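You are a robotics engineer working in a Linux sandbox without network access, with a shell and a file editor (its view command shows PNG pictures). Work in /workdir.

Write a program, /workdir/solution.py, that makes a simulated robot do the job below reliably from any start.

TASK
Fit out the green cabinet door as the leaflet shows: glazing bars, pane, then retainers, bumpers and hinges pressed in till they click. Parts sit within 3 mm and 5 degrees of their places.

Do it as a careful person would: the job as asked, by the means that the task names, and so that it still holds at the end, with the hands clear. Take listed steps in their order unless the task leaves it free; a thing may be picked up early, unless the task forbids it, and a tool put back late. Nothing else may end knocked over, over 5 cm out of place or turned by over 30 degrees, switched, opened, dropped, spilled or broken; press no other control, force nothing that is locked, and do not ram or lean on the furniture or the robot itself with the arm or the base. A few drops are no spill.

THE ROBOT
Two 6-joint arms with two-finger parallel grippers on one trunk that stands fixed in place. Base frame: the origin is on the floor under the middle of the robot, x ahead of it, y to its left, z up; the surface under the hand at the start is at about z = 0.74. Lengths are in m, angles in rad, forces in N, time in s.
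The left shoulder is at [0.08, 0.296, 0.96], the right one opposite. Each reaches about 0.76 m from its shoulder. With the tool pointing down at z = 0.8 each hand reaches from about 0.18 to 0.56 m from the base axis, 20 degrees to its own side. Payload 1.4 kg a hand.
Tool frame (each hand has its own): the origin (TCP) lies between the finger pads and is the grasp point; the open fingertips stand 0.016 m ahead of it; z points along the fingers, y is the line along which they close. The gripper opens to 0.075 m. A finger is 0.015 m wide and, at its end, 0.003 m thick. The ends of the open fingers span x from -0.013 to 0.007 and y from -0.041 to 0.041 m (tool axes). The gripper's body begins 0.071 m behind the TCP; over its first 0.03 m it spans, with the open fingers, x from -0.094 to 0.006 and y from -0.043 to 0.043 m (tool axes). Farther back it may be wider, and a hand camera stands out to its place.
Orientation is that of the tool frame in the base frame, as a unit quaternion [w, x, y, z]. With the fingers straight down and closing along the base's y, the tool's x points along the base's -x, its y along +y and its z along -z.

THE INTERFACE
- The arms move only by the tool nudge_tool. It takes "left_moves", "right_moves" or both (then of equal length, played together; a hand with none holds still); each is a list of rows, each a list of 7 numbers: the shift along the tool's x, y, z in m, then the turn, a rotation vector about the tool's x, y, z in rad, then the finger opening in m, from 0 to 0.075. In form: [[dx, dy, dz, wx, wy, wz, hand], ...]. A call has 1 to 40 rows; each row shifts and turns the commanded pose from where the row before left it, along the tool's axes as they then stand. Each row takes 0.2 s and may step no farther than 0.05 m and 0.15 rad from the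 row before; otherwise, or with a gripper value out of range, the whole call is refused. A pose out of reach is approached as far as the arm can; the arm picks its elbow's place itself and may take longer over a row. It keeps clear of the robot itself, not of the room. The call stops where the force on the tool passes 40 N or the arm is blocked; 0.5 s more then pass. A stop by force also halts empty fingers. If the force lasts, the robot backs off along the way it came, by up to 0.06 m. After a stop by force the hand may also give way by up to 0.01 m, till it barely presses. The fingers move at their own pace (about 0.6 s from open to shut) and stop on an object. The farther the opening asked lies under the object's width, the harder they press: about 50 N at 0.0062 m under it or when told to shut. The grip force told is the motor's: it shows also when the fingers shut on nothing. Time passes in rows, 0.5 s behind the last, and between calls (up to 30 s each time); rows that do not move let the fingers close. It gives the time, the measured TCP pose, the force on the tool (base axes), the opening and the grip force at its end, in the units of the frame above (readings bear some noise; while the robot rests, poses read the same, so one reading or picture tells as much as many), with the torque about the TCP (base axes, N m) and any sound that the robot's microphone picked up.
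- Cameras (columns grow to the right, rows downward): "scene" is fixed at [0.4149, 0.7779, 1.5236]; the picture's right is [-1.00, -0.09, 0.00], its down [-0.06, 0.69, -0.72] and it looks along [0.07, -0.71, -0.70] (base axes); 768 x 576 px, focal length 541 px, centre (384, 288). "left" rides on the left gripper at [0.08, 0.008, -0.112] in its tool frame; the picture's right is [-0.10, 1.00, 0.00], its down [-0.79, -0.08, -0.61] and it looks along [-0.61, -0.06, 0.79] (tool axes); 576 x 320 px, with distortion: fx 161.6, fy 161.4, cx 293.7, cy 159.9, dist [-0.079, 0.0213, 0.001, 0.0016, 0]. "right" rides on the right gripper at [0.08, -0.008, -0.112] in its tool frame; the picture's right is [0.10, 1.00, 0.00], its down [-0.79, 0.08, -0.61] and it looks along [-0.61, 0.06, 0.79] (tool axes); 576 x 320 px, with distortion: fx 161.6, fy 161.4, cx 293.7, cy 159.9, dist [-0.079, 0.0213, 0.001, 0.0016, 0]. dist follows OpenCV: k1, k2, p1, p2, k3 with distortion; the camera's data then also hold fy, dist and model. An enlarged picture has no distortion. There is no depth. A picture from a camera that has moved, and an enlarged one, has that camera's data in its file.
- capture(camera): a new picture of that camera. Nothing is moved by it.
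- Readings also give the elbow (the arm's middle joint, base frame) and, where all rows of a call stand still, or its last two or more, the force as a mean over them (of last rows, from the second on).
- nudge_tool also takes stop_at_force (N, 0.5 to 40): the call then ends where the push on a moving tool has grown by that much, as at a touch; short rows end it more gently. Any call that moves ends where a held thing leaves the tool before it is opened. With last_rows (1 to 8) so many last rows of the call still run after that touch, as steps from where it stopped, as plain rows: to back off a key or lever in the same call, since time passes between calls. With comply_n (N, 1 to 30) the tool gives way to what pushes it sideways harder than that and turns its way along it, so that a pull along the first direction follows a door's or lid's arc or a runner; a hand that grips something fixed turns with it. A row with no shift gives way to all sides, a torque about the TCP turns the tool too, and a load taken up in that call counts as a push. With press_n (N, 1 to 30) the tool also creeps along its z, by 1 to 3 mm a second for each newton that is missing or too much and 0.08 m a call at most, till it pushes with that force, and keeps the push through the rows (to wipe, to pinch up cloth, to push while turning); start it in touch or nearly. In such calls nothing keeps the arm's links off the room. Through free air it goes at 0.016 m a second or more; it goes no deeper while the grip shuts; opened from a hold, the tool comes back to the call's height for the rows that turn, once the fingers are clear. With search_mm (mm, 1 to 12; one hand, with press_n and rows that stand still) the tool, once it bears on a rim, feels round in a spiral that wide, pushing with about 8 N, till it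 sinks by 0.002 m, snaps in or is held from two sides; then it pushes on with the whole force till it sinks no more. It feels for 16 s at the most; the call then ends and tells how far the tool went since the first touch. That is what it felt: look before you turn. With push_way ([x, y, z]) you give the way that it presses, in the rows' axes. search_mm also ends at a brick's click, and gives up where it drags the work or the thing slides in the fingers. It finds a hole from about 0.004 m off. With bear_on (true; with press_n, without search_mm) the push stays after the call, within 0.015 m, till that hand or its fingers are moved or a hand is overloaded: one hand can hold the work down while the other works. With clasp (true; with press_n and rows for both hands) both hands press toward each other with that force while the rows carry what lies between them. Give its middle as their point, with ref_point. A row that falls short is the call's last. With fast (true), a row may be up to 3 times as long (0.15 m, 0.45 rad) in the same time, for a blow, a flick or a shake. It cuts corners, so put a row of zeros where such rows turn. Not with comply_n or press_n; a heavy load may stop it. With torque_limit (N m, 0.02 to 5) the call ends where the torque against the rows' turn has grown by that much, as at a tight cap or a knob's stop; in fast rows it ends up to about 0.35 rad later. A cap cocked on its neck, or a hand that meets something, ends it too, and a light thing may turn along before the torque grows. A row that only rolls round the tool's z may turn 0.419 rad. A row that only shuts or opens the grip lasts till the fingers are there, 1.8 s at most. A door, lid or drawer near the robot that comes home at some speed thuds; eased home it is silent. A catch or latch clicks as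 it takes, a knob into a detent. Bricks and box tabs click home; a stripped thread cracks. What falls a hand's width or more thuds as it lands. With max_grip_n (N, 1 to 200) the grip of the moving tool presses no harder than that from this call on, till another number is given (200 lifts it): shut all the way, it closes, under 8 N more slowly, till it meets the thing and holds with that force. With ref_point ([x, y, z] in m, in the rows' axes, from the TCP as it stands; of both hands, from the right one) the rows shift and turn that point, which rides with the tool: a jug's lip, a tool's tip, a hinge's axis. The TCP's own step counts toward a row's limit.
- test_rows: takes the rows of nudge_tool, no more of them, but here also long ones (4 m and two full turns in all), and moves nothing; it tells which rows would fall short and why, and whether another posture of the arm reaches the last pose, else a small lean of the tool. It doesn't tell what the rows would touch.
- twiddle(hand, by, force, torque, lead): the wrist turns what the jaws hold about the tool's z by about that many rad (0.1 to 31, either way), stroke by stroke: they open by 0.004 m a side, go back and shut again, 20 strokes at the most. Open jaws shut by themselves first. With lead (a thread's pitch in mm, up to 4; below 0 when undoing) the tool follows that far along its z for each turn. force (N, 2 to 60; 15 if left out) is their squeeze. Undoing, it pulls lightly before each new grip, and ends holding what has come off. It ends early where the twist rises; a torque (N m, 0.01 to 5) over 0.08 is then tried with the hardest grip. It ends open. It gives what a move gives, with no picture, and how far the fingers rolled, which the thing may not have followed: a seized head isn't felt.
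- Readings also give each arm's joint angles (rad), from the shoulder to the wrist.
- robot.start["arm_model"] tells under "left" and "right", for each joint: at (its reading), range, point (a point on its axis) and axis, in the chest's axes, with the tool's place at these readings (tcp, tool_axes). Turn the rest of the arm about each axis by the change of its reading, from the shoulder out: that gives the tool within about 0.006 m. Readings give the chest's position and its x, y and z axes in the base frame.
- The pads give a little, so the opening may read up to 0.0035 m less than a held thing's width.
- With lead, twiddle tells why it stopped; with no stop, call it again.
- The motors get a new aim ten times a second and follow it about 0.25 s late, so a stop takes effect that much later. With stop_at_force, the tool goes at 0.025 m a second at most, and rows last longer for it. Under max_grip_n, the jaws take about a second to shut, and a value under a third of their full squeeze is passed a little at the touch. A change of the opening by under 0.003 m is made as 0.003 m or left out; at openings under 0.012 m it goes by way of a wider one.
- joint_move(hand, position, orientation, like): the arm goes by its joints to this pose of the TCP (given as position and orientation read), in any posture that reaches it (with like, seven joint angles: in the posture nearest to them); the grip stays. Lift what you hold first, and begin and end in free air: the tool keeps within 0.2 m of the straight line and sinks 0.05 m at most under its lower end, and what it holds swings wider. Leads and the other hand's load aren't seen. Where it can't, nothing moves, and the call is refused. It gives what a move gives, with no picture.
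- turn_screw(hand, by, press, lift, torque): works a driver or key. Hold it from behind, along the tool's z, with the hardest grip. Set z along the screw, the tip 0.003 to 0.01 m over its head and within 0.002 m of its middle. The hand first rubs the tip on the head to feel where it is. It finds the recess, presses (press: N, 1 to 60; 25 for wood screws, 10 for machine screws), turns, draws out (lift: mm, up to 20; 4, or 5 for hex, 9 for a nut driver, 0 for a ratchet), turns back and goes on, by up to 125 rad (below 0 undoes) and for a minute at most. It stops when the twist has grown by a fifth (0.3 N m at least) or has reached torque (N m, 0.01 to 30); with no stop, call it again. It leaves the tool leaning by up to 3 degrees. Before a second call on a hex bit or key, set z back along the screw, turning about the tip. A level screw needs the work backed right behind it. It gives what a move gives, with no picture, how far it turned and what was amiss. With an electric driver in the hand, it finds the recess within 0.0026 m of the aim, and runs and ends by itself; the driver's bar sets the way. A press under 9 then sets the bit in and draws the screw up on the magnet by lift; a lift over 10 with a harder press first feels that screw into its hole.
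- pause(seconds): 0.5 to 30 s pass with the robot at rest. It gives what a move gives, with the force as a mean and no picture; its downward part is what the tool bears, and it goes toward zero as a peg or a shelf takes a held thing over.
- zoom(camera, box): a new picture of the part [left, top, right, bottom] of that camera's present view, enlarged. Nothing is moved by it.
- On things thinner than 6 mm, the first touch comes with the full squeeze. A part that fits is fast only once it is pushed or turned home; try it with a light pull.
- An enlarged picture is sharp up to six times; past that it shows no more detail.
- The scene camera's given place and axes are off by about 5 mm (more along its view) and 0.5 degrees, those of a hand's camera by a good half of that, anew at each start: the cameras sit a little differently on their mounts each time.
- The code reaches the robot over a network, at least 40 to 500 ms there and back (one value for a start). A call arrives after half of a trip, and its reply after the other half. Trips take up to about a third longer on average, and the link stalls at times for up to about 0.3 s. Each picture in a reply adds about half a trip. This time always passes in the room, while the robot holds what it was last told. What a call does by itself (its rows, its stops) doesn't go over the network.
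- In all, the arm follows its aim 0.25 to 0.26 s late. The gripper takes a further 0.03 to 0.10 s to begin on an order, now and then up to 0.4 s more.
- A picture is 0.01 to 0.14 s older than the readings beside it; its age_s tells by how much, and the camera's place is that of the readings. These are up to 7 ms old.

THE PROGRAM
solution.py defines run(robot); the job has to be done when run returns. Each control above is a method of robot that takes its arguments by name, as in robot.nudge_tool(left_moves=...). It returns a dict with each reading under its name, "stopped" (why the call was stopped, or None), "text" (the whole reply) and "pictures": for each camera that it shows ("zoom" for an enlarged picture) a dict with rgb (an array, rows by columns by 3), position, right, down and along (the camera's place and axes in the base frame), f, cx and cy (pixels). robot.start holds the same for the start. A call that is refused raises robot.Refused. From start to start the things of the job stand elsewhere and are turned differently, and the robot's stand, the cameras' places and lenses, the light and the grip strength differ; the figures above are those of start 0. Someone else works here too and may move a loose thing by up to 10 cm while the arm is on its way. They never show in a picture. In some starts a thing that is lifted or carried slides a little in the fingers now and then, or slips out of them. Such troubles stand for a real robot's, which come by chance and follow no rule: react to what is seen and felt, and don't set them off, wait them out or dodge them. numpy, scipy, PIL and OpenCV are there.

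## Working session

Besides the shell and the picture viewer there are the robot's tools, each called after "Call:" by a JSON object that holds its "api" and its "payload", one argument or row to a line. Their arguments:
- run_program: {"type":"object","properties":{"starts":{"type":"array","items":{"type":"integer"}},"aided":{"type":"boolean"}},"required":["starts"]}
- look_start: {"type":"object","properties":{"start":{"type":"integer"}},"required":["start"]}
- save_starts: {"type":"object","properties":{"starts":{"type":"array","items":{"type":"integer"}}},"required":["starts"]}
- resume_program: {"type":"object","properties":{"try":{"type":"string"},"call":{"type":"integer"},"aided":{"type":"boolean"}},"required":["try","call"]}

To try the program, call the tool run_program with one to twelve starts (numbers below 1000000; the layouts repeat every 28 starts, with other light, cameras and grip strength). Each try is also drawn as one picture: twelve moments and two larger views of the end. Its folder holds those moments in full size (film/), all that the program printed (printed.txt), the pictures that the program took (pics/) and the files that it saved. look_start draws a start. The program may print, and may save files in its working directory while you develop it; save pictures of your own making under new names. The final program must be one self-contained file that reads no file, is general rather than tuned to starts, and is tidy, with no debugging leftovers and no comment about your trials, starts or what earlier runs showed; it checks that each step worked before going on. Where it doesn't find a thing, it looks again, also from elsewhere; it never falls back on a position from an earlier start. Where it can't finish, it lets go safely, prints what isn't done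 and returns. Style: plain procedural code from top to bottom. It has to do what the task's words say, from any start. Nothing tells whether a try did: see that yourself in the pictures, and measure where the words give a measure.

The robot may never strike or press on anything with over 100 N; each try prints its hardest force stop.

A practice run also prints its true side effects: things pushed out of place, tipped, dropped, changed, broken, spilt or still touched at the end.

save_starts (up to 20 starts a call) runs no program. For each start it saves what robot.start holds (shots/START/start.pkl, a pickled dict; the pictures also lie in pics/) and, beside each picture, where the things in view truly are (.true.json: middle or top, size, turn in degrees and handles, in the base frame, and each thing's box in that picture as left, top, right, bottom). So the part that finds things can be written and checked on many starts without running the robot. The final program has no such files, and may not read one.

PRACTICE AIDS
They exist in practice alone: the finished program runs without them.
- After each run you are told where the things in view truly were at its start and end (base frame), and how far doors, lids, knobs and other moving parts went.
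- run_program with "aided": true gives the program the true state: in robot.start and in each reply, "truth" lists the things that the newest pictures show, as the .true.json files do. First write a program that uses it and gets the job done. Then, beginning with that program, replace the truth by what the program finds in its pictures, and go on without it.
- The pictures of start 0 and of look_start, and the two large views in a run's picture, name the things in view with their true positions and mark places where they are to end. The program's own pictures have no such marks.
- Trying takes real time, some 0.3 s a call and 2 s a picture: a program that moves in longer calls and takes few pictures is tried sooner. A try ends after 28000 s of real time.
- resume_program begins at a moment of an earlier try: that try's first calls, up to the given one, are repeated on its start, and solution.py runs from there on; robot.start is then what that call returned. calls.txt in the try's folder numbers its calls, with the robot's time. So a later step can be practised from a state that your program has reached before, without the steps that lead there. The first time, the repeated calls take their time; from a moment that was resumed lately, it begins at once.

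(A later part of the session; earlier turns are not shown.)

```bash
cd /workdir; ls; wc -l src/*; cat /tmp/par.py; cat dev/e39.py
```

```text
dev
pics
runs
shots
solution.py
src
start0
   97 src/a_math.py
   96 src/b_shapes.py
  309 src/c_arm.py
  222 src/d_see.py
  176 src/e_look.py
  302 src/f_pick.py
  239 src/g_fit.py
  227 src/h_run.py
 1668 total
SEED, TRIALS = 1, 6

def hinges():
    return [true_part('hinge', np.array(t['centre']) - [0.535, -0.05, 0.74]) for t in DBG['truth'] if 'hinge' in t['name'] and t['centre'][1] > 0.1]
def truth_place():
    t = [t for t in DBG['truth'] if 'hinge' in t['name'] and t['centre'][1] > 0.1][0]
    c = np.array(t['centre']) - [0.535, -0.05, 0.74]
    return flat(c[0], c[1], 0.0255, np.radians(t['yaw'] + 90)) @ flat(-0.0395, 0, 0)
def run(robot):
    left, right, fitted = restore(robot, '/workdir/runs/077_start156/ck_toppled0.pkl')
    hands = DBG['hands'] = dict(left=left, right=right); hand = left; DBG['part'] = 'hinge'
    rng = np.random.default_rng(SEED)
    kind = KINDS['toppled hinge']
    def hook(a):
        if hand['width'] < 0.005: return
        out = yaw_of(a[0]); now = yaw_of(truth_place())
        want = np.clip(out - rng.uniform(0.2, 1.3) - now, -0.7, 0.9)
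        y = rng.uniform(0.33, 0.45)
        for x in np.arange(0.21, 0.05, -0.005):
            goal = leaning(np.array([x, y, 0.024]), out + want, np.radians(61))
            if solve(hand, goal, elbow=BENT) is not None: break
        glide(hand, raised(goal, 0.02)); glide(hand, goal)
        log('HARNESS put', round(x, 3), round(y, 3), round(np.degrees(want)))
    DBG['hook'] = hook
    for trial in range(TRIALS):
        try:
            stand_clear(hands)
            _, place = find(hand, [(kind, 0)], fitted)
            log('FOUND', place[:2, 3] * 1e3, round(np.degrees(yaw_of(place))), 'true', truth_place()[:2, 3] * 1e3, round(np.degrees(yaw_of(truth_place()))), bool(choose_grasp(hand, kind, place, NEAR, kind['leans'])))
            draw_near(hand, kind, place, fitted)
        except Trouble as t:
            log('TROUBLE', t, hinges())
```

Call:
{"api": "resume_program", "payload": {
  "try": "077_start156",
  "call": 645,
  "aided": true
}}

```text
start 156: the program ran to its end; ended at 1204 s after 115 calls; force stops 0; side effects: none; picture: runs/078_start156/film.png
truly, at the start (base frame, m): long glazing bar middle [0.534, 0.185, 0.746], turned -6.0 degrees; short glazing bar middle [0.496, 0.246, 0.746], turned -81.0 degrees; short glazing bar middle [0.478, 0.299, 0.746], turned -93.0 degrees; clear pane middle [0.588, -0.392, 0.757], turned -17.0 degrees; glass retainer middle [0.371, 0.402, 0.758], turned -63.0 degrees; glass retainer middle [0.417, 0.425, 0.758], turned -63.0 degrees; glass retainer middle [0.464, 0.448, 0.758], turned -63.0 degrees; glass retainer middle [0.392, 0.359, 0.758], turned -63.0 degrees; stem bumper middle [0.439, 0.382, 0.757], turned -63.0 degrees; stem bumper middle [0.485, 0.405, 0.757], turned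 -63.0 degrees; cup hinge middle [0.732, 0.331, 0.78], turned -96.0 degrees; fittings block middle [0.428, 0.403, 0.748], turned -63.0 degrees; green door frame middle [0.535, -0.05, 0.751], turned -90.0 degrees
truly, at the end (base frame, m): long glazing bar middle [0.534, -0.051, 0.751], turned -90.0 degrees; short glazing bar middle [0.534, -0.009, 0.751], turned -90.0 degrees; short glazing bar middle [0.534, -0.092, 0.751], turned -90.0 degrees; clear pane middle [0.534, -0.051, 0.774], turned 90.0 degrees; glass retainer middle [0.535, -0.187, 0.765], turned -128.0 degrees; glass retainer middle [0.534, 0.087, 0.765], turned -108.0 degrees; glass retainer middle [0.448, -0.05, 0.765], turned -125.0 degrees; glass retainer middle [0.622, -0.05, 0.765], turned -105.0 degrees; stem bumper middle [0.43, -0.205, 0.763], turned -127.0 degrees; cup hinge middle [0.642, -0.16, 0.79], turned -90.0 degrees; cup hinge middle [0.732, 0.323, 0.757], turned -121.0 degrees; fittings block middle [0.425, 0.403, 0.748], turned -63.0 degrees; leaflet middle [0.831, -0.029, 0.873], turned -92.0 degrees; green door frame middle [0.535, -0.05, 0.751], turned -90.0 degrees
```

```bash
cd /workdir; grep -n "FOUND\|DRAW\|HARNESS\|TROUBLE" runs/078_start156/log.txt | cut -c1-250; cat src/f_pick.py
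```

```text
32:651/1010s FOUND [211.5 390.2] -33 true [215.6 386.7] -35 False
36:664/1036s DRAW [217.4 388.8 25.6] -35 57 [-2.3 0.5 -1.8] 248 364 17 y-125 t94
37:667/1037s DRAW shut 0.0118 247 345 19 y-180 t90
38:669/1041s DRAWN 0.0118 167 343 19 y-178 t90
39:671/1047s HARNESS put 0.18 0.444 48
58:679/1060s FOUND [187.9 469.9] -45 true [189.2 463.9] -41 False
61:685/1072s TROUBLE the toppled hinge is no longer where it was ['219 438 17 y-131 t94']
81:691/1084s FOUND [190. 466.9] -45 true [189.2 463.9] -41 False
84:704/1110s DRAW [189. 468.5 25.3] -43 53 [3.3 -0.6 6.8] 219 438 17 y-131 t94
85:707/1111s DRAW shut 0.001 200 428 19 y-168 t91
86:709/1115s DRAWN 0.001 108 414 19 y-171 t90
106:716/1126s FOUND [98.7 451.5] -85 true [94.5 449.8] -79 False
110:727/1147s DRAW [98.2 453.1 23. ] -83 32 [0.8 0.3 -0.6] 102 411 17 y-169 t94
111:730/1149s DRAW shut 0.0127 104 404 20 y-166 t88
112:732/1152s DRAWN 0.0127 19 390 32 y-169 t89
113:734/1160s HARNESS put 0.15 0.444 52
132:742/1172s FOUND [145.9 443. ] -30 true [144.5 440.1] -29 True
135:752/1190s DRAW [144.4 443.7 25.3] -29 42 [-0.3 -0.2 0.6] 179 421 17 y-119 t94
136:755/1192s DRAW shut 0.0125 155 398 23 y-168 t86
137:757/1196s DRAWN 0.0125 62 385 21 y-170 t87
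138:759/1202s HARNESS put 0.145 0.381 52
139:760/1204s TROUBLE a pose is out of reach ['197 374 17 y-121 t93']
140:760/1204s TROUBLE a pose is out of reach ['197 374 17 y-121 t93']
# ---------------------------------------------------------------- finding and picking up

def part_kind(name, shape, colour, level, rest, yaws, proof, grip, leeway, width, opening, wobble, slides,
              looks=(35, 7), roll=0.005):
    """What the program knows of a kind of part. Lengths are given in mm.

    level: the height of its coloured face; rest: the height at which it waits; roll: how askew it may lie there;
    looks: the heights from which the hand looks at it; proof: the share of its edges that must then show;
    grip: where the fingertips go, give or take the leeway; turn, leans: the tool's yaw and its tilts to try (degrees);
    wobble: by how much it may roll, pitch and yaw as it is gripped; slides: how it may sink and pitch in the fingers
    later on; may_sink: how far it may sink there and still be fitted; may_tilt: whether it can lie propped on the door.
    """
    return dict(name=name, shape=shape, colour=colour, level=level * MM, rest=rest * MM, roll=roll,
                yaws=np.radians(yaws), looks=np.array(looks) * MM, proof=proof, grip=np.array(grip) * MM,
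                leeway=np.array(leeway) * MM, turn=0, leans=(29, 18, 8), width=width * MM, opening=opening * MM,
                wobble=np.array(wobble) * 1e-3, slides=np.array(slides) * [MM, 1],
                may_sink=0.003 if colour == GREEN else np.inf, may_tilt=colour in (GREEN, BLUE),
                corners=np.vstack([solid['corners'] for solid in shape]))


BAR_SLIDES = [(drop, pitch) for drop in (0, 5) for pitch in (0, 0.12, 0.25)]
KINDS = {kind['name']: kind for kind in (
    part_kind('long bar', LONG_BAR, GREEN, level=12, rest=0, yaws=range(0, 180, 3), proof=0.56, grip=(-70, 0, 2),
              leeway=(5, 2.5, 2.5), width=14, opening=23, wobble=(8, 6, 8), slides=BAR_SLIDES),
    part_kind('short bar', SHORT_BAR, GREEN, level=12, rest=0, yaws=range(0, 180, 4), proof=0.45, grip=(-30, 0, 2),
              leeway=(5, 2.5, 2.5), width=14, opening=23, wobble=(8, 6, 8), slides=BAR_SLIDES),
    part_kind('pane', PANE, BLUE, level=4, rest=0, yaws=range(0, 180, 10), proof=0.8, grip=(0, 0, 9),
              leeway=(4, 2.5, 3.5), width=3, opening=24, wobble=(8, 6, 8), slides=[(d, 0) for d in range(0, 24, 4)]),
    part_kind('retainer', RETAINER, WHITE, level=20, rest=6, yaws=[0], proof=0.3, grip=(-2.3, 0, 14),
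              leeway=(3.3, 2.5, 2.5), width=14, opening=21, wobble=(80, 30, 0.1), slides=[(0, 0), (4, 0)]),
    part_kind('bumper', BUMPER, GREY, level=24, rest=6, yaws=[0], proof=0.3, grip=(-2.3, 0, 13.5),
              leeway=(3.3, 2.5, 2.5), width=16, opening=24, wobble=(60, 30, 0.1), slides=[(0, 0), (4, 0)]),
    part_kind('hinge', hinge_shape(METAL, VAGUE), METAL, level=13.5, rest=0, yaws=range(0, 360, 12), proof=0.3,
              grip=(4, 0, 36), leeway=(4, 2.5, 6), width=18, opening=30, wobble=(10, 10, 10),
              slides=[(d, 0) for d in range(0, 48, 6)], looks=(55, 7)),
    part_kind('toppled hinge', toppled_shape(WOOD, WOOD, METAL), METAL, level=15, rest=25.5, yaws=range(-100, 70, 6),
              proof=0.2, grip=(17, 0, -11), leeway=(4, 3, 4), width=66.5, opening=75, wobble=(200, 10, 10),
              slides=[(0, 0)], looks=(100, 70), roll=0.25))}
TOPPLED_ON_DOOR = dict(KINDS['toppled hinge'], shape=toppled_shape(GLASS, HOLE, GLASS), colour=WHITE, level=0.029)
CARRY = 0.1   # how high a part is lifted
CLEAR = 0.16  # the height of the fingertips at which an empty hand may travel
TABLE_VIEWS = ((0.38, 0.3, 0.97, 0, 8), (0.48, 0.3, 0.97, 0, 18), (0.52, 0.38, 0.97, 10, 22), (0.3, 0.26, 0.97, 0, 0),
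               (0.44, 0.16, 0.98, -20, 15), (0.3, 0.02, 0.96, -20, 6))
DOOR_VIEWS = ((0.44, 0.16, 0.98, -20, 15), (0.46, 0.06, 0.97, -20, 22), (0.3, 0.02, 0.96, -20, 6))


def rolled(kind, turns):
    """A kind of bar after some quarter turns about its length."""
    turn = pose(rot([turns * np.pi / 2, 0, 0]), [0, 0, 6 + turns % 2]) @ flat(0, 0, -6)
    return dict(kind, shape=[box(*apply(turn, solid['corners'][[0, -1]] / MM).T, GREEN) for solid in kind['shape']])


def surroundings(hand, fitted):
    """The gripper, the door and the parts fitted to it, as the camera sees them."""
    T = inv(camera(hand))
    return own_bodies(hand) + [(DOOR, T)] + [(shape, T @ place) for shape, place in fitted]


def over_door(place):
    return abs(place[0, 3]) < 0.13 and abs(place[1, 3]) < 0.18


def askew(kind, place):
    """Whether a part may lie tilted here, as it has fallen partly on the door."""
    points = np.vstack([kind['corners'] * [a, b, 1] for a in (0, 1) for b in (0, 1)])
    return kind['may_tilt'] and any(over_door(place @ flat(*point)) for point in points)


def facing(hand, kind, place):
    """The same place of a part, with its x as near to the arm's own direction as its symmetry allows."""
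    yaw, out = yaw_of(place), outward(hand, place[:3, 3])
    if len(kind['yaws']) == 1:
        yaw = out
    elif kind['colour'] in (GREEN, BLUE) and np.cos(yaw - out) < 0:
        yaw += np.pi
    return place @ flat(0, 0, 0, yaw - yaw_of(place))


def sight_part(hand, kind, guess, pictures, fitted, reaches, steps=()):
    """The fit of a resting part near the guess, with its pose in the door's frame."""
    eye, proof = camera(hand), kind['proof']
    spread = [0.008, 0.008, 0.002, kind['roll'], 0.005, 0.1 if len(kind['yaws']) > 1 else 1e-4]
    if askew(kind, guess):
        spread[2:5] = 0.012, 2 * kind['corners'][:, 1].max(), 0.1
        reaches, proof = (1.5 * reaches[0], *reaches), 0.45 * proof
    riders = [(BLOCK_TOP, np.eye(4))] if len(kind['yaws']) == 1 and not over_door(guess) else []
    others = surroundings(hand, fitted)
    fit = match(pictures, kind['shape'], inv(eye) @ guess, spread, others, reaches, riders)
    if fit['weakest'] < proof + 0.1:
        fit = search(pictures, kind['shape'], fit, inv(eye) @ guess, spread, others, reaches, steps, riders)
    log('  part', round(fit['share'], 2), fit['count'], (eye @ fit['pose'])[:3, 3] * 1e3, between(guess, eye @ fit['pose']) * 1e3, round(fit['weakest'], 2))  #D
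    place = eye @ fit['pose']
    if not askew(kind, guess):
        place = flat(*place[:3, 3], yaw_of(place))
    return dict(fit, pose=place, proven=fit['weakest'] >= proof)


def is_loose(kind, place, fitted):
    """Whether what shows at this place on the door is other than a part already fitted."""
    offs = [between(other, place) for _, other in fitted]
    if kind['colour'] == GREEN:
        return all(abs(off[1]) > 0.012 or abs(np.sin(off[5])) > 0.15 for off in offs)
    return kind['colour'] == BLUE or all(np.linalg.norm(off[:2]) > 0.025 for off in offs)


def survey(hand, kind, fitted, floor):
    """The fits of all loose parts of this kind that the camera sees on the table, or on the door if floor is raised."""
    picture, hidden, ease, found = survey_view(hand), own_bodies(hand), 0, []
    if floor and kind['colour'] == GREEN:
        # A bar has the door's colour, so only its stretches that lie clear of the door can give it away.
        if not sight_door(hand, fitted, [picture], (0.005, 0.02), (12, 8, 5, 3)):
            return []
        hidden, ease = surroundings(hand, fitted), 0.13
    for place, score in candidates(picture, camera(hand), kind['shape'], kind['colour'], floor + kind['level'],
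                                   kind['yaws'], hidden, 0.002, 6):
        log('  cand', kind['name'], place[:2, 3] * 1e3, round(np.degrees(yaw_of(place))), round(score, 2)) if 'top' in kind['name'] or floor else None  #D
        if score > 0.5 - ease and over_door(place) == (floor > 0) and (not floor or is_loose(kind, place, fitted)):
            fit = sight_part(hand, kind, raised(place, floor + kind['rest']), [picture], fitted, (8, 5, 3, 2))
            likely = score > 0.7 or score + fit['weakest'] > 1.38 - 5 * ease
            if likely and fit['share'] > 0.65 + ease / 2 and fit['count'] >= 10:
                found.append(fit)
    return found


def find(hand, sorts, fitted):
    """Look from view after view for each sort (a kind and a floor) in turn. Gives the kind and the place of
    the clearest loose bar or the nearest loose fitting; after mishaps, of another."""
    for kind, floor in sorts:
        for view in [from_base(hand, *view) for view in (DOOR_VIEWS if floor else TABLE_VIEWS)]:
            if solve(hand, view) is None:
                continue
            travel(hand, view)
            found = survey(hand, kind, fitted, floor)
            if kind['colour'] == GREEN:
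                found.sort(key=lambda fit: -fit['weakest'])
            else:
                found.sort(key=lambda fit: np.linalg.norm(fit['pose'][:2, 3] - foot_of(hand)))
            if found:
                return kind, facing(hand, kind, found[hand['mishaps'] // 2 % len(found)]['pose'])
    raise Trouble('no %s was found' % sorts[0][0]['name'])


def turns_of(hand, kind, place, fitted):
    """By how many quarter turns a bar lies rolled, as told by where its laps show from its left and right."""
    shares, yaw = np.zeros(4), outward(hand, place[:3, 3])
    for aside in (0.07, -0.07):
        over = apply(flat(*place[:3, 3], yaw), [0, aside, 0.13])
        travel(hand, drawn_in(hand, leaning(over, yaw, np.radians(15))))
        pictures = [close_up(hand, apply(place, kind['corners'] * [0.5, 1, 1]), 4)]
        for turns in range(4):
            shares[turns] += sight_part(hand, rolled(kind, turns), place, pictures, fitted, (20, 12, 8, 5, 3))['share']
        log('TURNS', kind['name'], shares * 100, pictures[0]['n'], true_part(kind['name'], place[:3, 3])); pickle.dump((kind['name'], place, fitted), open('my/%04d.turn' % pictures[0]['n'], 'wb'))  #D
    return int(shares.argmax())


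def grasp_of(kind, place, tilt):
    return place @ leaning(kind['grip'], kind['turn'], tilt)


def choose_tilt(hand, kind, places, least):
    """The least lean of the tool with which the arm reaches the part at all these places, or None."""
    for tilt in np.radians(range(least, 76)):
        grasps = [raised(grasp_of(kind, place, tilt), height) for place in places for height in (0, CARRY)]
        if min((grasp @ hand['mount'])[2, 3] for grasp in grasps) < 0.02:
            break
        if all(solve(hand, grasp, hand['at'], BENT) is not None for grasp in grasps):
            return tilt
    return None


def choose_grasp(hand, kind, place, target, leans):
    """A grip that serves at both places, or None. Near the robot's body the gripper has no room:
    it then takes a round part from the side, and a bar farther out."""
    place = facing(hand, kind, place)
    ways = [(kind, place)]
    if len(kind['yaws']) == 1:
        ways += [(kind, place @ flat(0, 0, 0, hand['side'] * turn)) for turn in (0.25, 0.5, 0.75, 1)]
    elif kind['colour'] == GREEN:
        ways += [(dict(kind, grip=kind['grip'] + [0.05, 0, 0]), place)]
    for least in leans:
        for kind, place in ways:
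            tilt = choose_tilt(hand, kind, [place, target], least)
            approach = [place @ flat(-0.015, 0, height) for height in (CARRY, -0.01)]
            if tilt is not None and has_room(hand, [grasp_of(kind, spot, tilt) for spot in approach]):
                return kind, place, tilt
    return None


def sight_held(hand, pictures, fitted):
    """Correct the hand's idea of how the part sits in its fingers. A large change needs strong evidence."""
    held = hand['held']
    others = surroundings(dict(hand, held=None), fitted)
    kind, guess = held['kind'], inv(hand['mount']) @ held['grasped']
    shape = [solid for solid in kind['shape'] if solid['look'] != GLASS]
    pivot, wobble = kind['grip'] + 0.005 * UP, kind['wobble']
    tight = spread_about(pivot, [0.001, 0.0007, 0.0005, *wobble])
    fit = slid = match(pictures, shape, guess, tight, others, (10, 6, 3, 2))
    if fit['share'] < 0.85:
        loose = spread_about(pivot, [0.003, 0.001, 0.003, *wobble + [0, 0.05 * (kind['colour'] != BLUE), 0]])
        starts = [tipped(guess, pivot, -drop * UP, [0, pitch, 0]) for drop, pitch in kind['slides']]
        slid = best_of(match(pictures, shape, start, loose, others, (20, 12, 8, 5, 3, 2)) for start in starts)
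    log('  held', round(fit['share'], 2), fit['count'], between(guess, fit['pose']) * 1e3, 'slid', round(slid['share'], 2), slid['count'], between(guess, slid['pose']) * 1e3)  #D
    needed = max(fit['share'] + 0.1, np.clip(2 * fit['share'], 0.4, 0.85))
    if slid['share'] > needed and slid['count'] > 1.1 * fit['count'] + 5:
        log('SLID', kind['name'], between(guess, slid['pose']) * 1e3)  #D
        held['pose'] = held['grasped'] = hand['mount'] @ slid['pose']
        if between(guess, slid['pose'])[2] < -kind['may_sink']:
            raise Trouble('the %s has slid too far in the fingers' % kind['name'])
    elif fit['share'] > 0.4:
        held['pose'] = hand['mount'] @ fit['pose']


def held_pose(hand):
    return tool(hand) @ hand['held']['pose']


def holding_at(hand, place):
    """The tool's pose that puts the held part at this place."""
    return place @ inv(hand['held']['pose'])


def check_hold(hand):
    kind = hand['held']['kind']
    if not 0.7 * kind['width'] - 0.001 < hand['width'] < kind['width'] + 0.002:
        hand['held'] = None
        raise Trouble('the %s is not in the fingers' % kind['name'])


def carry(hand, target):
    """Take the held part over a place. The wide pane goes by a spot nearer the robot, to have room to turn."""
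    source = hand['held']['source']
    if hand['held']['kind']['name'] == 'pane' and source[0, 3] > -0.03:
        travel(hand, holding_at(hand, flat(-0.04, source[1, 3], CARRY, yaw_of(source))))
    goal = drawn_in(hand, holding_at(hand, raised(target, CARRY)))
    if held_pose(hand)[:3, 2] @ target[:3, 2] < 0.9:
        glide(hand, goal, 0.02)
    else:
        travel(hand, goal)
    check_hold(hand)


def look_again(hand, kind, place, tilt, height, fitted):
    """Hover over a resting part and tell its place anew."""
    hover(hand, raised(grasp_of(kind, place, tilt), height))
    if over_door(place):
        sight_door(hand, fitted, [whole_view(hand)])
    pictures = [close_up(hand, apply(place, kind['corners']), 12)]
    steps = np.diag([0.008, 0.005, 0.004, 1.8 * kind['roll'], 0, 0])[[3, 2, 0, 1]]
    if kind['colour'] == GREEN:
        steps = np.vstack([3 * steps[2], steps])
    steps, reaches = (steps / 2, (12, 8, 5, 3)) if height < 0.02 else (steps, (20, 12, 8, 5, 3))
    fit = sight_part(hand, kind, place, pictures, fitted, reaches, steps)
    if not fit['proven']:
        raise Trouble('the %s is no longer where it was' % kind['name'])
    return fit['pose']


def take_hold(hand, kind, place, target, fitted):
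    """Close in on a resting part, looking twice on the way, and grip it."""
    choice = choose_grasp(hand, kind, place, target, kind['leans'])
    if choice is None:
        raise Trouble('the %s is out of reach' % kind['name'])
    kind, place, tilt = choice
    log('PICK', hand['name'], kind['name'], place[:3, 3] * 1e3, 'yaw', round(np.degrees(yaw_of(place))), 'tilt', round(np.degrees(tilt)))  #D
    if hand['grip'] != kind['opening']:
        set_grip(hand, kind['opening'])
    travel(hand, raised(grasp_of(kind, place, tilt), CARRY))
    place = look_again(hand, kind, place, tilt, kind['looks'][0], fitted)
    allowance = np.zeros(3)
    for higher, ease in ((0, 1), (0.005, 1), (0.005, 1.15), (0.005, 1.4)):
        place = look_again(hand, kind, place, tilt, kind['looks'][1] + higher, fitted)
        come_down(hand, grasp_of(kind, place @ flat(*allowance), tilt), FINGERTIP, 0.006, 0.0005)
        miss = apply(inv(place) @ tool(hand), FINGERTIP) - kind['grip']
        log('  grasp miss', miss * 1e3)  #D
        if (np.abs(miss) < ease * kind['leeway']).all():
            break
        allowance = np.clip(allowance - 0.5 * miss, -0.003, 0.003)
    else:
        raise Trouble('the fingers would not settle round the %s' % kind['name'])
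    local = inv(tool(hand)) @ place
    set_grip(hand, 0.0)
    log('  width', hand['width'], hand['reply'][hand['name'] + '_grip_force'], local[:3, 3] * 1e3)  #D
    pitch = np.arctan2(local[0, 2], local[2, 2])
    local = pose(rot([0, pitch, 0]), local[:3, 3] * [1, 0, 1])
    hand['held'] = dict(kind=kind, pose=local, grasped=local, source=place, allowance=np.array([-0.0007, 0]))
    check_hold(hand)
    return grasp_of(kind, place, tilt)


def pick(hand, kind, place, target, fitted):
    """Lift a part from its place, in a grip with which it can be set on the target."""
    grasp = take_hold(hand, kind, place, target, fitted)
    glide(hand, raised(grasp, 0.03))
    glide(hand, drawn_in(hand, raised(grasp, CARRY)), 0.02)
    check_hold(hand)
    corners = apply(held_pose(hand), kind['corners'])
    sight_held(hand, [close_up(hand, np.r_[corners, corners - 0.6 * kind['slides'][-1, 0] * UP], 12)], fitted)
    log('  up', apply(held_pose(hand), centre_of(kind)) * 1e3, round(np.degrees(lean_of(held_pose(hand)))), 'truth', true_part(kind['name'], held_pose(hand)[:3, 3]))  #D
    if held_pose(hand)[2, 3] < CARRY - 0.01:
        rise(hand, CARRY - held_pose(hand)[2, 3])
```

```bash
cd /workdir; cat src/a_math.py src/b_shapes.py src/c_arm.py
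```

```text
"""Fit out the green cabinet door: glazing bars, pane, retainers, bumpers and hinges.

Each hand first finds the door with its own camera and learns from it what the arm's readings get wrong. Each part is
then found by matching its shape to the pictures, picked up, eased into its place under a light load and, if it is one
that clicks, pressed until the click is heard. A step that fails raises Trouble, and the part is looked for anew.
"""
import cv2
import numpy as np
from scipy.spatial import ConvexHull
from scipy.spatial.transform import Rotation

MM = 1e-3
UP = np.array([0.0, 0.0, 1.0])


# ---------------------------------------------------------------- poses

def unit(vector):
    return vector / (np.linalg.norm(vector) + 1e-12)


def rot(vector):
    return cv2.Rodrigues(np.array(vector, float))[0]


def rotvec(R):
    return Rotation.from_matrix(R).as_rotvec()


def pose(R, p):
    T = np.eye(4)
    T[:3, :3], T[:3, 3] = R, p
    return T


def flat(x, y, z, yaw=0.0):
    return pose(rot([0, 0, yaw]), [x, y, z])


def inv(T):
    return pose(T[:3, :3].T, -T[:3, :3].T @ T[:3, 3])


def apply(T, points):
    return np.asarray(points) @ T[:3, :3].T + T[:3, 3]


def raised(T, height):
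    return flat(0, 0, height) @ T


def yaw_of(T):
    return np.arctan2(T[1, 0], T[0, 0])


def moved(T, step):
    """T after a shift and a turn along its own axes."""
    return T @ pose(rot(step[3:]), step[:3])


def tipped(T, pivot, shift, turn):
    """T after a turn about one of its points and a shift."""
    return T @ pose(rot(turn), pivot + shift) @ flat(*-pivot)


def between(A, B):
    """The step, along A's axes, that takes A to B."""
    D = inv(A) @ B
    return np.r_[D[:3, 3], rotvec(D[:3, :3])]


def shifted(T, step):
    """T after a shift and a turn along the base's axes."""
    return pose(rot(step[3:]) @ T[:3, :3], T[:3, 3] + step[:3])


def gap(A, B):
    """The step, along the base's axes, that takes A to B."""
    return np.r_[B[:3, 3] - A[:3, 3], rotvec(B[:3, :3] @ A[:3, :3].T)]


def spread_about(point, spreads):
    """The covariance of a step whose turn is about a point other than the origin."""
    lever = np.eye(6)
    lever[:3, 3:] = np.cross(point, np.eye(3)).T
    return lever @ np.diag(np.square(spreads)) @ lever.T


def from_axes(axes, position):
    U, _, V = np.linalg.svd(np.array(axes, float).T)
    return pose(U @ V, position)


class Trouble(Exception):
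    """A step did not work."""


# ---------------------------------------------------------------- shapes, in mm

WOOD, GREEN, DARK, HOLE, WHITE, GREY, METAL, BLUE, GLASS, HAND, VAGUE = range(11)
# How each surface looks beside the table top: the coolness of its hue, its log brightness and their spreads.
LOOKS = np.array([[0, -0.1, 0.15, 0.35], [1.25, -0.6, 0.3, 0.45], [0.9, -1.4, 0.6, 0.45], [0.1, -0.6, 0.3, 0.6],
                  [0.75, 0.15, 0.2, 0.45], [1.0, -0.5, 0.2, 0.4], [0.85, 0.2, 0.2, 0.4], [2.4, -0.5, 0.5, 0.5],
                  [0.6, -0.1, 0.25, 0.4]])
SIDE_LOOK = {GREEN: DARK}


def box(x, y, z, look):
    low, high = np.sort(np.array([x, y, z], float) * MM).T
    corners = np.array([[a, b, c] for a in (low[0], high[0]) for b in (low[1], high[1]) for c in (low[2], high[2])])
    lines = [(corners[i], corners[i | k]) for i in range(8) for k in (1, 2, 4) if not i & k]
    planes = np.c_[np.r_[np.eye(3), -np.eye(3)], np.r_[-high, low]]
    return dict(planes=planes, lines=lines, corners=corners, look=look)


def cylinder(x, y, radius, z, look):
    solid = box((x - radius, x + radius), (y - radius, y + radius), z, look)
    return dict(solid, planes=solid['planes'][[2, 5]], lines=[], round=np.array([x, y, radius, *z]) * MM)


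def hull(points, look):
    points = np.array(points, float) * MM
    return dict(planes=np.unique(ConvexHull(points).equations.round(7), axis=0), lines=[], corners=points, look=look)


def gripper_shape(opening):
    shape = [box((-100, 10), (-52, 52), (-200, -62), HAND)]
    for s in (1, -1):
        cuts = [[(x, s * (opening / MM / 2 + y), z) for x in xs for y in ys] for z, xs, ys in
                ((17, (-4, 7.8), (-0.6, 3.5)), (-8, (-20, 8), (-0.6, 8.5)), (-66, (-92, 9), (-0.6, 35)))]
        shape += [hull(cuts[0] + cuts[1], HAND), hull(cuts[1] + cuts[2], HAND)]
    return shape


# The door's frame is the frame of all places: its origin lies on the table under the door's middle,
# x points to the hinge side and y along the door.
TOP, LEDGE, NOTCH = 22, 17, 5
SHORT_BARS = [-41, 41]
RETAINER_HOLES = [(0, -137), (87, 0), (0, 137), (-87, 0)]
BUMPER_HOLES = [(-105, -155), (-105, 155)]
CUPS = [(107.4, -110), (107.4, 110)]


def door_shape():
    shape = []
    for s in (1, -1):
        shape += [box((s * 80, s * 130), (-180, 180), (0.8, TOP), GREEN),
                  box((-130, 130), (s * 130, s * 180), (0.8, TOP), GREEN),
                  box((s * 72, s * 80), (-130, 130), (0.8, NOTCH), GREEN),
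                  box((-80, 80), (s * 122, s * 130), (0.8, NOTCH), GREEN)]
        shape += [box((s * 72, s * 80), y, (0.8, LEDGE), GREEN) for y in ((-130, -48.6), (-33.4, 33.4), (48.6, 130))]
        shape += [box(x, (s * 122, s * 130), (0.8, LEDGE), GREEN) for x in ((-80, -7.6), (7.6, 80))]
        shape += [box((s * 90, s * 145), (t * 140, t * 195), (0, 14), VAGUE) for t in (1, -1)]
    face = (TOP, TOP + 0.01)
    shape += [cylinder(x, y, 3.25, face, HOLE) for x, y in RETAINER_HOLES + BUMPER_HOLES]
    for x, y in CUPS:
        shape += [cylinder(x, y, 17.55, face, HOLE)]
        shape += [cylinder(x - 9.5, y + d, 4.05, face, HOLE) for d in (24.5, -24.5)]
    return shape


DOOR = door_shape()
BAR = (-6.85, 6.85)  # what shows of a bar's width between its bevels
LONG_BAR = [box((-128, 128), BAR, (0, 6), GREEN)] + [
    box(x, BAR, (1.5, 12), GREEN) for x in ((-129.5, -48.6), (-33.4, 33.4), (48.6, 129.5))]
SHORT_BAR = [box((-79.5, 79.5), BAR, (6, 12), GREEN)] + [
    box((s * 7.6, s * x), BAR, (z, 12), GREEN) for s in (1, -1) for x, z in ((78, 0), (79.5, 1.5))]
PANE = [box((-129, 129), (-79, 79), (0, 4), GLASS), box((-24, 24), (-30, 30), (4.3, 4.31), BLUE),
        box((-24, 24), (-1.5, 1.5), (4, 34), BLUE)]
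RETAINER = [cylinder(0, 0, r, z, WHITE) for r, z in (
    (2.1, (0, 10)), (3, (0.9, 10)), (12.4, (10, 12.7)), (7, (10, 23.6)), (6.2, (10, 24.8)))]
BUMPER = [cylinder(0, 0, r, z, GREY) for r, z in ((2.4, (0.6, 11)), (3, (2, 11)), (8, (10.8, 20)), (7.3, (10.8, 21.2)))]
# A hinge that has toppled lies on the rim of its cup and the tip of its arm; its x runs through the flange's middle.
TOPPLED = pose(rot([0, np.radians(94), 0]), [0, 0, -0.0075])
BLOCK_TOP = [cylinder(0, 0, 22, (0, 9.9), WOOD)]


def hinge_shape(flange, arm):
    """A hinge. Its bright faces mirror what is around it, so their looks are given."""
    dowels = [cylinder(-9.5, y, 3.8, (1.6, 12), WHITE) for y in (24.5, -24.5)]
    return [cylinder(0, 0, 17.2, (0, 12), VAGUE), box((-18.9, 2.1), (-32.4, 32.4), (12, 13.5), flange),
            cylinder(0, 0, 18.2, (12, 13.5), flange), box((-5, 8), (-6, 6), (13, 26), VAGUE),
            box((-2, 12), (-8, 8), (24, 79.5), arm)] + dowels


def toppled_shape(flange, side, back):
    dowels = [box((2.8, 13), (y - a, y + a), (1.5 - b, 1.5 + b), WHITE)
              for y in (24.5, -24.5) for a, b in ((3.6, 2), (2, 3.6))]
    return dowels + [box((0, 12), (-15, 15), (-25.5, 9.5), VAGUE), box((14, 26), (-6, 6), (-14, -9), back),
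                     box((13, 14.5), (-32.4, 32.4), (-10.5, 10.5), flange),
                     box((26, 79), (-8.3, 8.3), (-23.5, -11), side), box((26, 79), (-8.3, 8.3), (-11, -10.99), back)]


# ---------------------------------------------------------------- the arms

JOINTS = [0, 1, 3, 4, 5, 6]
DEAD_BAND = np.array([4.5, 14.5, 9.5, 10.5, 9.5, 8.5]) * 1e-3  # rad that an aim leads its joint before friction gives
BACKLASH = np.array([3.3, 0, 0, 0, 1.3, 1.3]) * 1e-3  # rad, each way
STIFFNESS = np.array([80.0, 80, 80, 10, 10, 10])  # N m a rad
OPEN = 0.075
TABLE = 0.74
BENT = 0.66  # rad of elbow to plan for: a straight arm trips the force stop
FINGERTIP = np.array([6, 0, 15.5]) * MM  # the fingers' lowest corner when the tool leans
# What the readings get wrong: the base's pose, joint offsets, joint scales, sag and the tool's place.
ERROR_SPREAD = np.r_[0.05, 0.05, 0.008, 0.003, 0.003, 0.15, np.full(6, 0.05), np.full(6, 0.008),
                     0.01, 0.015, 0.01, 0.005, np.full(3, 0.002)]


def make_hand(robot, name):
    model = robot.start['arm_model'][name]
    chest = np.array(robot.start['chest position'])
    axes = np.array(model['axis'])[JOINTS]
    home = from_axes(model['tool_axes'], model['tcp'] + chest)
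    at = np.array(model['at'])[JOINTS]
    lens = robot.start['pictures'][name]
    hand = dict(robot=robot, name=name, side=1 if name == 'left' else -1, at=at, home=home, lens=lens,
                limits=np.array(model['range'])[JOINTS], points=np.array(model['point'])[JOINTS] + chest,
                axes=axes / np.linalg.norm(axes, axis=1)[:, None],
                mount=inv(home) @ from_axes([lens['right'], lens['down'], lens['along']], lens['position']),
                aim=at, aim_pose=home, q=at, slack=np.zeros(6), grip=OPEN, clicked=False, gain=np.ones(3),
                base=flat(0, 0, -TABLE), errors=np.zeros(len(ERROR_SPREAD)), sightings=[], fix=np.zeros(6),
                held=None, adrift=False, mishaps=0, door_first=False, wary=False)
    take_reading(hand, robot.start)
    return hand


def chain(hand, q):
    """The tool's pose in the base frame, and a point on each joint's axis with that axis."""
    T, points, axes = np.eye(4), [], []
    for point, axis, angle in zip(hand['points'], hand['axes'], q - hand['at']):
        points.append(apply(T, point))
        axes.append(T[:3, :3] @ axis)
        R = rot(axis * angle)
        T = T @ pose(R, point - R @ point)
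    return T @ hand['home'], np.array(points), np.array(axes)


def jacobian(hand, q, point=(0, 0, 0), frame=np.eye(4)):
    T, points, axes = chain(hand, q)
    return np.vstack([frame[:3, :3] @ np.cross(axes, apply(T, point) - points).T, frame[:3, :3] @ axes.T])


def true_angles(hand, q, errors):
    T, points, axes = chain(hand, q)
    lever = np.cross(apply(T, [-0.044, 0, -0.12]) - points, -UP)
    load = (lever * axes).sum(1)[1:5] / [0.3, 0.3, 0.12, 0.12]
    return q + errors[6:12] + errors[12:18] * (q - hand['at']) + np.r_[0, errors[18:22] * load, 0]


def modelled(hand, q, errors):
    """Where the tool is in the door's frame when its links stand at the read angles q."""
    base = moved(hand['base'], errors[:6])
    return base @ chain(hand, true_angles(hand, q, errors))[0] @ flat(*errors[22:])


def tool_at(hand, q):
    return shifted(modelled(hand, q, hand['errors']), hand['fix'])


def links(hand):
    return hand['q'] + hand['slack']


def tool(hand):
    return tool_at(hand, links(hand))


def camera(hand):
    return tool(hand) @ hand['mount']


def true_jacobian(hand, q, point=(0, 0, 0)):
    return jacobian(hand, true_angles(hand, q, hand['errors']), point, moved(hand['base'], hand['errors'][:6]))


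def calibrate(hand):
    """Fit the arm's errors to all poses in which its camera has seen the door."""
    weight = 1 / np.array([0.001, 0.001, 0.001, 0.004, 0.004, 0.004])

    def misses(errors):
        seen = [gap(modelled(hand, q, errors), T) * weight for q, T in hand['sightings']]
        return np.concatenate(seen + [errors / ERROR_SPREAD])

    for _ in range(2):
        errors = hand['errors']
        miss = misses(errors)
        J = np.array([misses(errors + step) - miss for step in np.eye(len(errors)) * 1e-5]).T / 1e-5
        hand['errors'] = errors - np.linalg.lstsq(J, miss, rcond=None)[0]


def solve(hand, goal, q=None, elbow=0.47):
    """The read angles that put the tool at the goal, or None if the arm cannot get there."""
    q = (hand['q'] if q is None else q).copy()
    low, high = hand['limits'][:, 0] + 0.04, hand['limits'][:, 1] - 0.01
    low[2] = elbow
    for _ in range(40):
        miss = gap(tool_at(hand, q), goal)
        if np.abs(miss).max() < 2e-5:
            return q
        J = true_jacobian(hand, q)
        step = np.linalg.solve(J.T @ J + 1e-5 * np.eye(6), J.T @ miss)
        q = np.clip(q + step * min(1, 0.4 / np.abs(step).max()), low, high)
    return None


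def leaning(point, yaw, tilt):
    """The tool with its fingertips at a point, facing along yaw and leaning back from upright by tilt."""
    R = rot([0, 0, yaw]) @ rot([0, -tilt, 0]) @ np.diag([-1.0, 1, -1])
    return pose(R, point - R @ FINGERTIP)


def from_base(hand, x, y, z, yaw, tilt):
    """A tool pose given in the robot's base frame, with y and yaw (degrees) to the hand's own side."""
    base = moved(hand['base'], hand['errors'][:6])
    return base @ leaning(np.array([x, hand['side'] * y, z]), hand['side'] * np.radians(yaw), np.radians(tilt))


def foot_of(hand):
    return apply(moved(hand['base'], hand['errors'][:6]), hand['points'][0])[:2]


def outward(hand, point):
    """The yaw of the line from the arm's foot to a point."""
    x, y = point[:2] - foot_of(hand)
    return np.arctan2(y, x)


def listen(hand, reply):
    hand['clicked'] |= 'snap' in reply['text'] or 'click' in reply['text']


def take_reading(hand, reply):
    """Merge the read angles and the finer read position into one set of joint angles."""
    name = hand['name']
    q = np.array(reply[name + '_joint angles'])[JOINTS]
    read = pose(Rotation.from_quat(np.roll(reply[name + '_orientation'], -1)).as_matrix(), reply[name + '_position'])
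    weight = np.array([6, 6, 6, 0.8, 0.8, 0.8])
    J = jacobian(hand, q) * weight[:, None]
    q = q + np.linalg.solve(J.T @ J + np.eye(6), J.T @ (gap(chain(hand, q)[0], read) * weight))
    hand['slack'] = np.clip(hand['slack'] - (q - hand['q']), -BACKLASH, BACKLASH)
    listen(hand, reply)
    hand.update(q=q, width=reply[name + '_grip_width'])
    note_reply(hand, reply)  #D


def play(hand, aims, fast=False):
    """Send the motors through these joint aims. False if the robot stopped or fell short on the way."""
    rows = []
    for aim in aims:
        start = hand['aim_pose']
        way = gap(start, chain(hand, aim)[0])
        count = int(max(np.linalg.norm(way[:3]) / 0.045, np.linalg.norm(way[3:]) / 0.14) / (3 if fast else 1)) + 1
        for k in range(1, count + 1):
            following = shifted(start, way * k / count)
            rows.append([*between(hand['aim_pose'], following).tolist(), float(hand['grip'])])
            hand['aim_pose'] = following
        hand['aim'] = aim
    for first in range(0, len(rows), 40):
        reply = hand['robot'].nudge_tool(**{hand['name'] + '_moves': rows[first:first + 40]}, fast=fast)
        take_reading(hand, reply)
        if reply['stopped'] or 'out of reach' in reply['text']:
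            hand.update(aim=hand['q'], aim_pose=chain(hand, hand['q'])[0], adrift=True)
            if 'left the tool' in reply['text']:
                hand.update(held=None, door_first=True)
                raise Trouble('a part slipped out of the %s hand' % hand['name'])
            return False
    return True


def reach(hand, goal, q=None):
    q = solve(hand, goal, q)
    if q is None:
        raise Trouble('a pose is out of reach')
    return q


def has_room(hand, goals):
    """Whether the arm keeps clear of the robot's own body through these poses."""
    path = [solve(hand, goal, hand['at']) for goal in goals]
    if any(q is None for q in path):
        return False
    poses = [hand['aim_pose']] + [chain(hand, q)[0] for q in path]
    rows = [[*between(A, B).tolist(), float(hand['grip'])] for A, B in zip(poses, poses[1:])]
    DBG['calls'] += 1  #D
    return 'body' not in hand['robot'].test_rows(**{hand['name'] + '_moves': rows})['text']


def follow(hand, path, load=0.0):
    """Run through joint angles, leading each joint by its friction and by the load it is to bear."""
    aims, lead, previous = [], hand['aim'] - hand['q'], links(hand)
    for q in path:
        moving = np.abs(q - previous) > 0.0003
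        resting = np.clip(lead, -0.6 * DEAD_BAND, 0.6 * DEAD_BAND)
        lead = np.where(moving, np.sign(q - previous) * (DEAD_BAND + BACKLASH), resting)
        aims.append(q + lead - np.where(moving, 0, hand['slack']) + load)
        previous = q
    if not play(hand, aims):
        raise Trouble('the %s arm was stopped' % hand['name'])


def load_for(hand, point, force, torque=(0, 0, 0)):
    """How far the aims must lead the soft joints for a point of the tool to push with this force."""
    return true_jacobian(hand, hand['q'], point).T @ np.r_[force, torque] / STIFFNESS


def eased(count):
    return (1 - np.cos(np.pi * np.arange(1, count + 1) / count)) / 2


def reset_aim(hand, q):
    """Stops and changes of grip can shift the motors' aim, so give it anew, at angles where the arm stands freely."""
    T = chain(hand, q)[0]
    orientation = np.roll(Rotation.from_matrix(T[:3, :3]).as_quat(), 1)
    try:
        reply = hand['robot'].joint_move(hand=hand['name'], position=T[:3, 3].tolist(),
                                         orientation=orientation.tolist(), like=np.insert(q, 2, 0).tolist())
    except hand['robot'].Refused:
        return
    take_reading(hand, reply)
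    aim = hand['q'] if reply['stopped'] else q
    hand.update(aim=aim, aim_pose=chain(hand, aim)[0], adrift=bool(reply['stopped']))


def travel(hand, goal):
    """Go to a far pose by the joints."""
    if hand['adrift']:
        reset_aim(hand, hand['q'])
    hand['fix'] = np.zeros(6)
    start, end = links(hand), reach(hand, goal)
    count = int(max(np.abs(end - start).max() / 0.075, np.linalg.norm(gap(tool(hand), goal)[:3]) / 0.025)) + 2
    follow(hand, [start + (end - start) * k for k in eased(count)])
    log('  travel lead', (hand['aim'] - hand['q']) * 1e3) if (np.abs(hand['aim'] - hand['q']) > 2.5 * DEAD_BAND).any() else None  #D


def glide(hand, goal, step=0.012):
    """Go to a near pose in a straight line, cutting across any stretch that is out of reach."""
    start, path = tool(hand), [links(hand)]
    way = gap(start, goal)
    for k in eased(int(max(np.linalg.norm(way[:3]) / step, np.linalg.norm(way[3:]) / 0.06)) + 2)[:-1]:
        q = solve(hand, shifted(start, way * k), path[-1])
        path.append(path[-1] if q is None else q)
    path.append(reach(hand, goal, path[-1]))
    follow(hand, path[1:])
    return path[-1]


def hover(hand, goal):
    """Glide down through free air, and take what the joints then lack as an error in the motors' aim."""
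    if tool(hand)[2, 3] < goal[2, 3] + 0.01:
        glide(hand, raised(goal, 0.02))
    lack = glide(hand, goal) - links(hand)
    drift = np.sign(lack) * np.clip(np.abs(lack) - 0.004, 0, 0.03)
    log('  hover', lack * 1e3) if np.abs(lack).max() > 0.01 else None  #D
    if drift.any():
        hand.update(aim=hand['aim'] - drift, aim_pose=chain(hand, hand['aim'] - drift)[0], adrift=True)


def drawn_in(hand, goal):
    """The goal, brought toward the robot as far as the arm's reach demands; along the fingers, where that helps."""
    ahead, out = unit(np.cross(goal[:3, 1], UP)), flat(0, 0, 0, outward(hand, goal[:3, 3]))[:3, 0]
    back = -ahead if ahead @ out > 0.5 else -out
    for distance in (0, 0.01, 0.025, 0.05, 0.08):
        nearer = flat(*distance * back) @ goal
        if solve(hand, nearer, elbow=BENT) is not None:
            return nearer
    raise Trouble('a pose is out of reach')


def rise(hand, height):
    glide(hand, drawn_in(hand, raised(tool(hand), height)), height / 4)


def fine_angles(hand, goal, point):
    """Angles that put a point of the tool where the goal has it, leaving the two coarsest joints as they stand."""
    q, coarse, fine = reach(hand, goal), [0, 2], [1, 3, 4, 5]
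    J = true_jacobian(hand, q, point) * np.array([1, 1, 1, 0.03, 0.03, 0.1])[:, None]
    change = np.zeros(6)
    change[coarse] = (links(hand) - q)[coarse]
    change[fine] = np.linalg.lstsq(J[:, fine], -J @ change, rcond=None)[0]
    return q + change


def come_down(hand, goal, point, above, below):
    """Line the tool up over the goal and lower it steadily. Friction allows no small steps, so all have a run-up."""
    way = gap(tool(hand), raised(goal, above))
    if np.linalg.norm(way[:2]) > 0.003 or way[2] < -0.03:
        glide(hand, raised(goal, above))
    for _ in range(3):
        q = fine_angles(hand, goal, point)
        off = np.abs(q - links(hand)) > np.array([np.inf] * 4 + [0.002, 0.003])
        if off.any():
            back = np.where(off, q - DEAD_BAND - 0.02, hand['q'])
            play(hand, [back, back, np.where(off, q + DEAD_BAND + BACKLASH, hand['q'])])
    high, low = (np.r_[fine_angles(hand, raised(goal, height), point)[:4], links(hand)[4:]]
                 for height in (above + 0.004, -below))
    count = int((above + below) / 0.002) + 3
    follow(hand, [high] + [high + (low - high) * k / count for k in range(count + 1)])


def set_grip(hand, opening):
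    hand.update(grip=opening, adrift=True)
    play(hand, [hand['q']] * 3)
```

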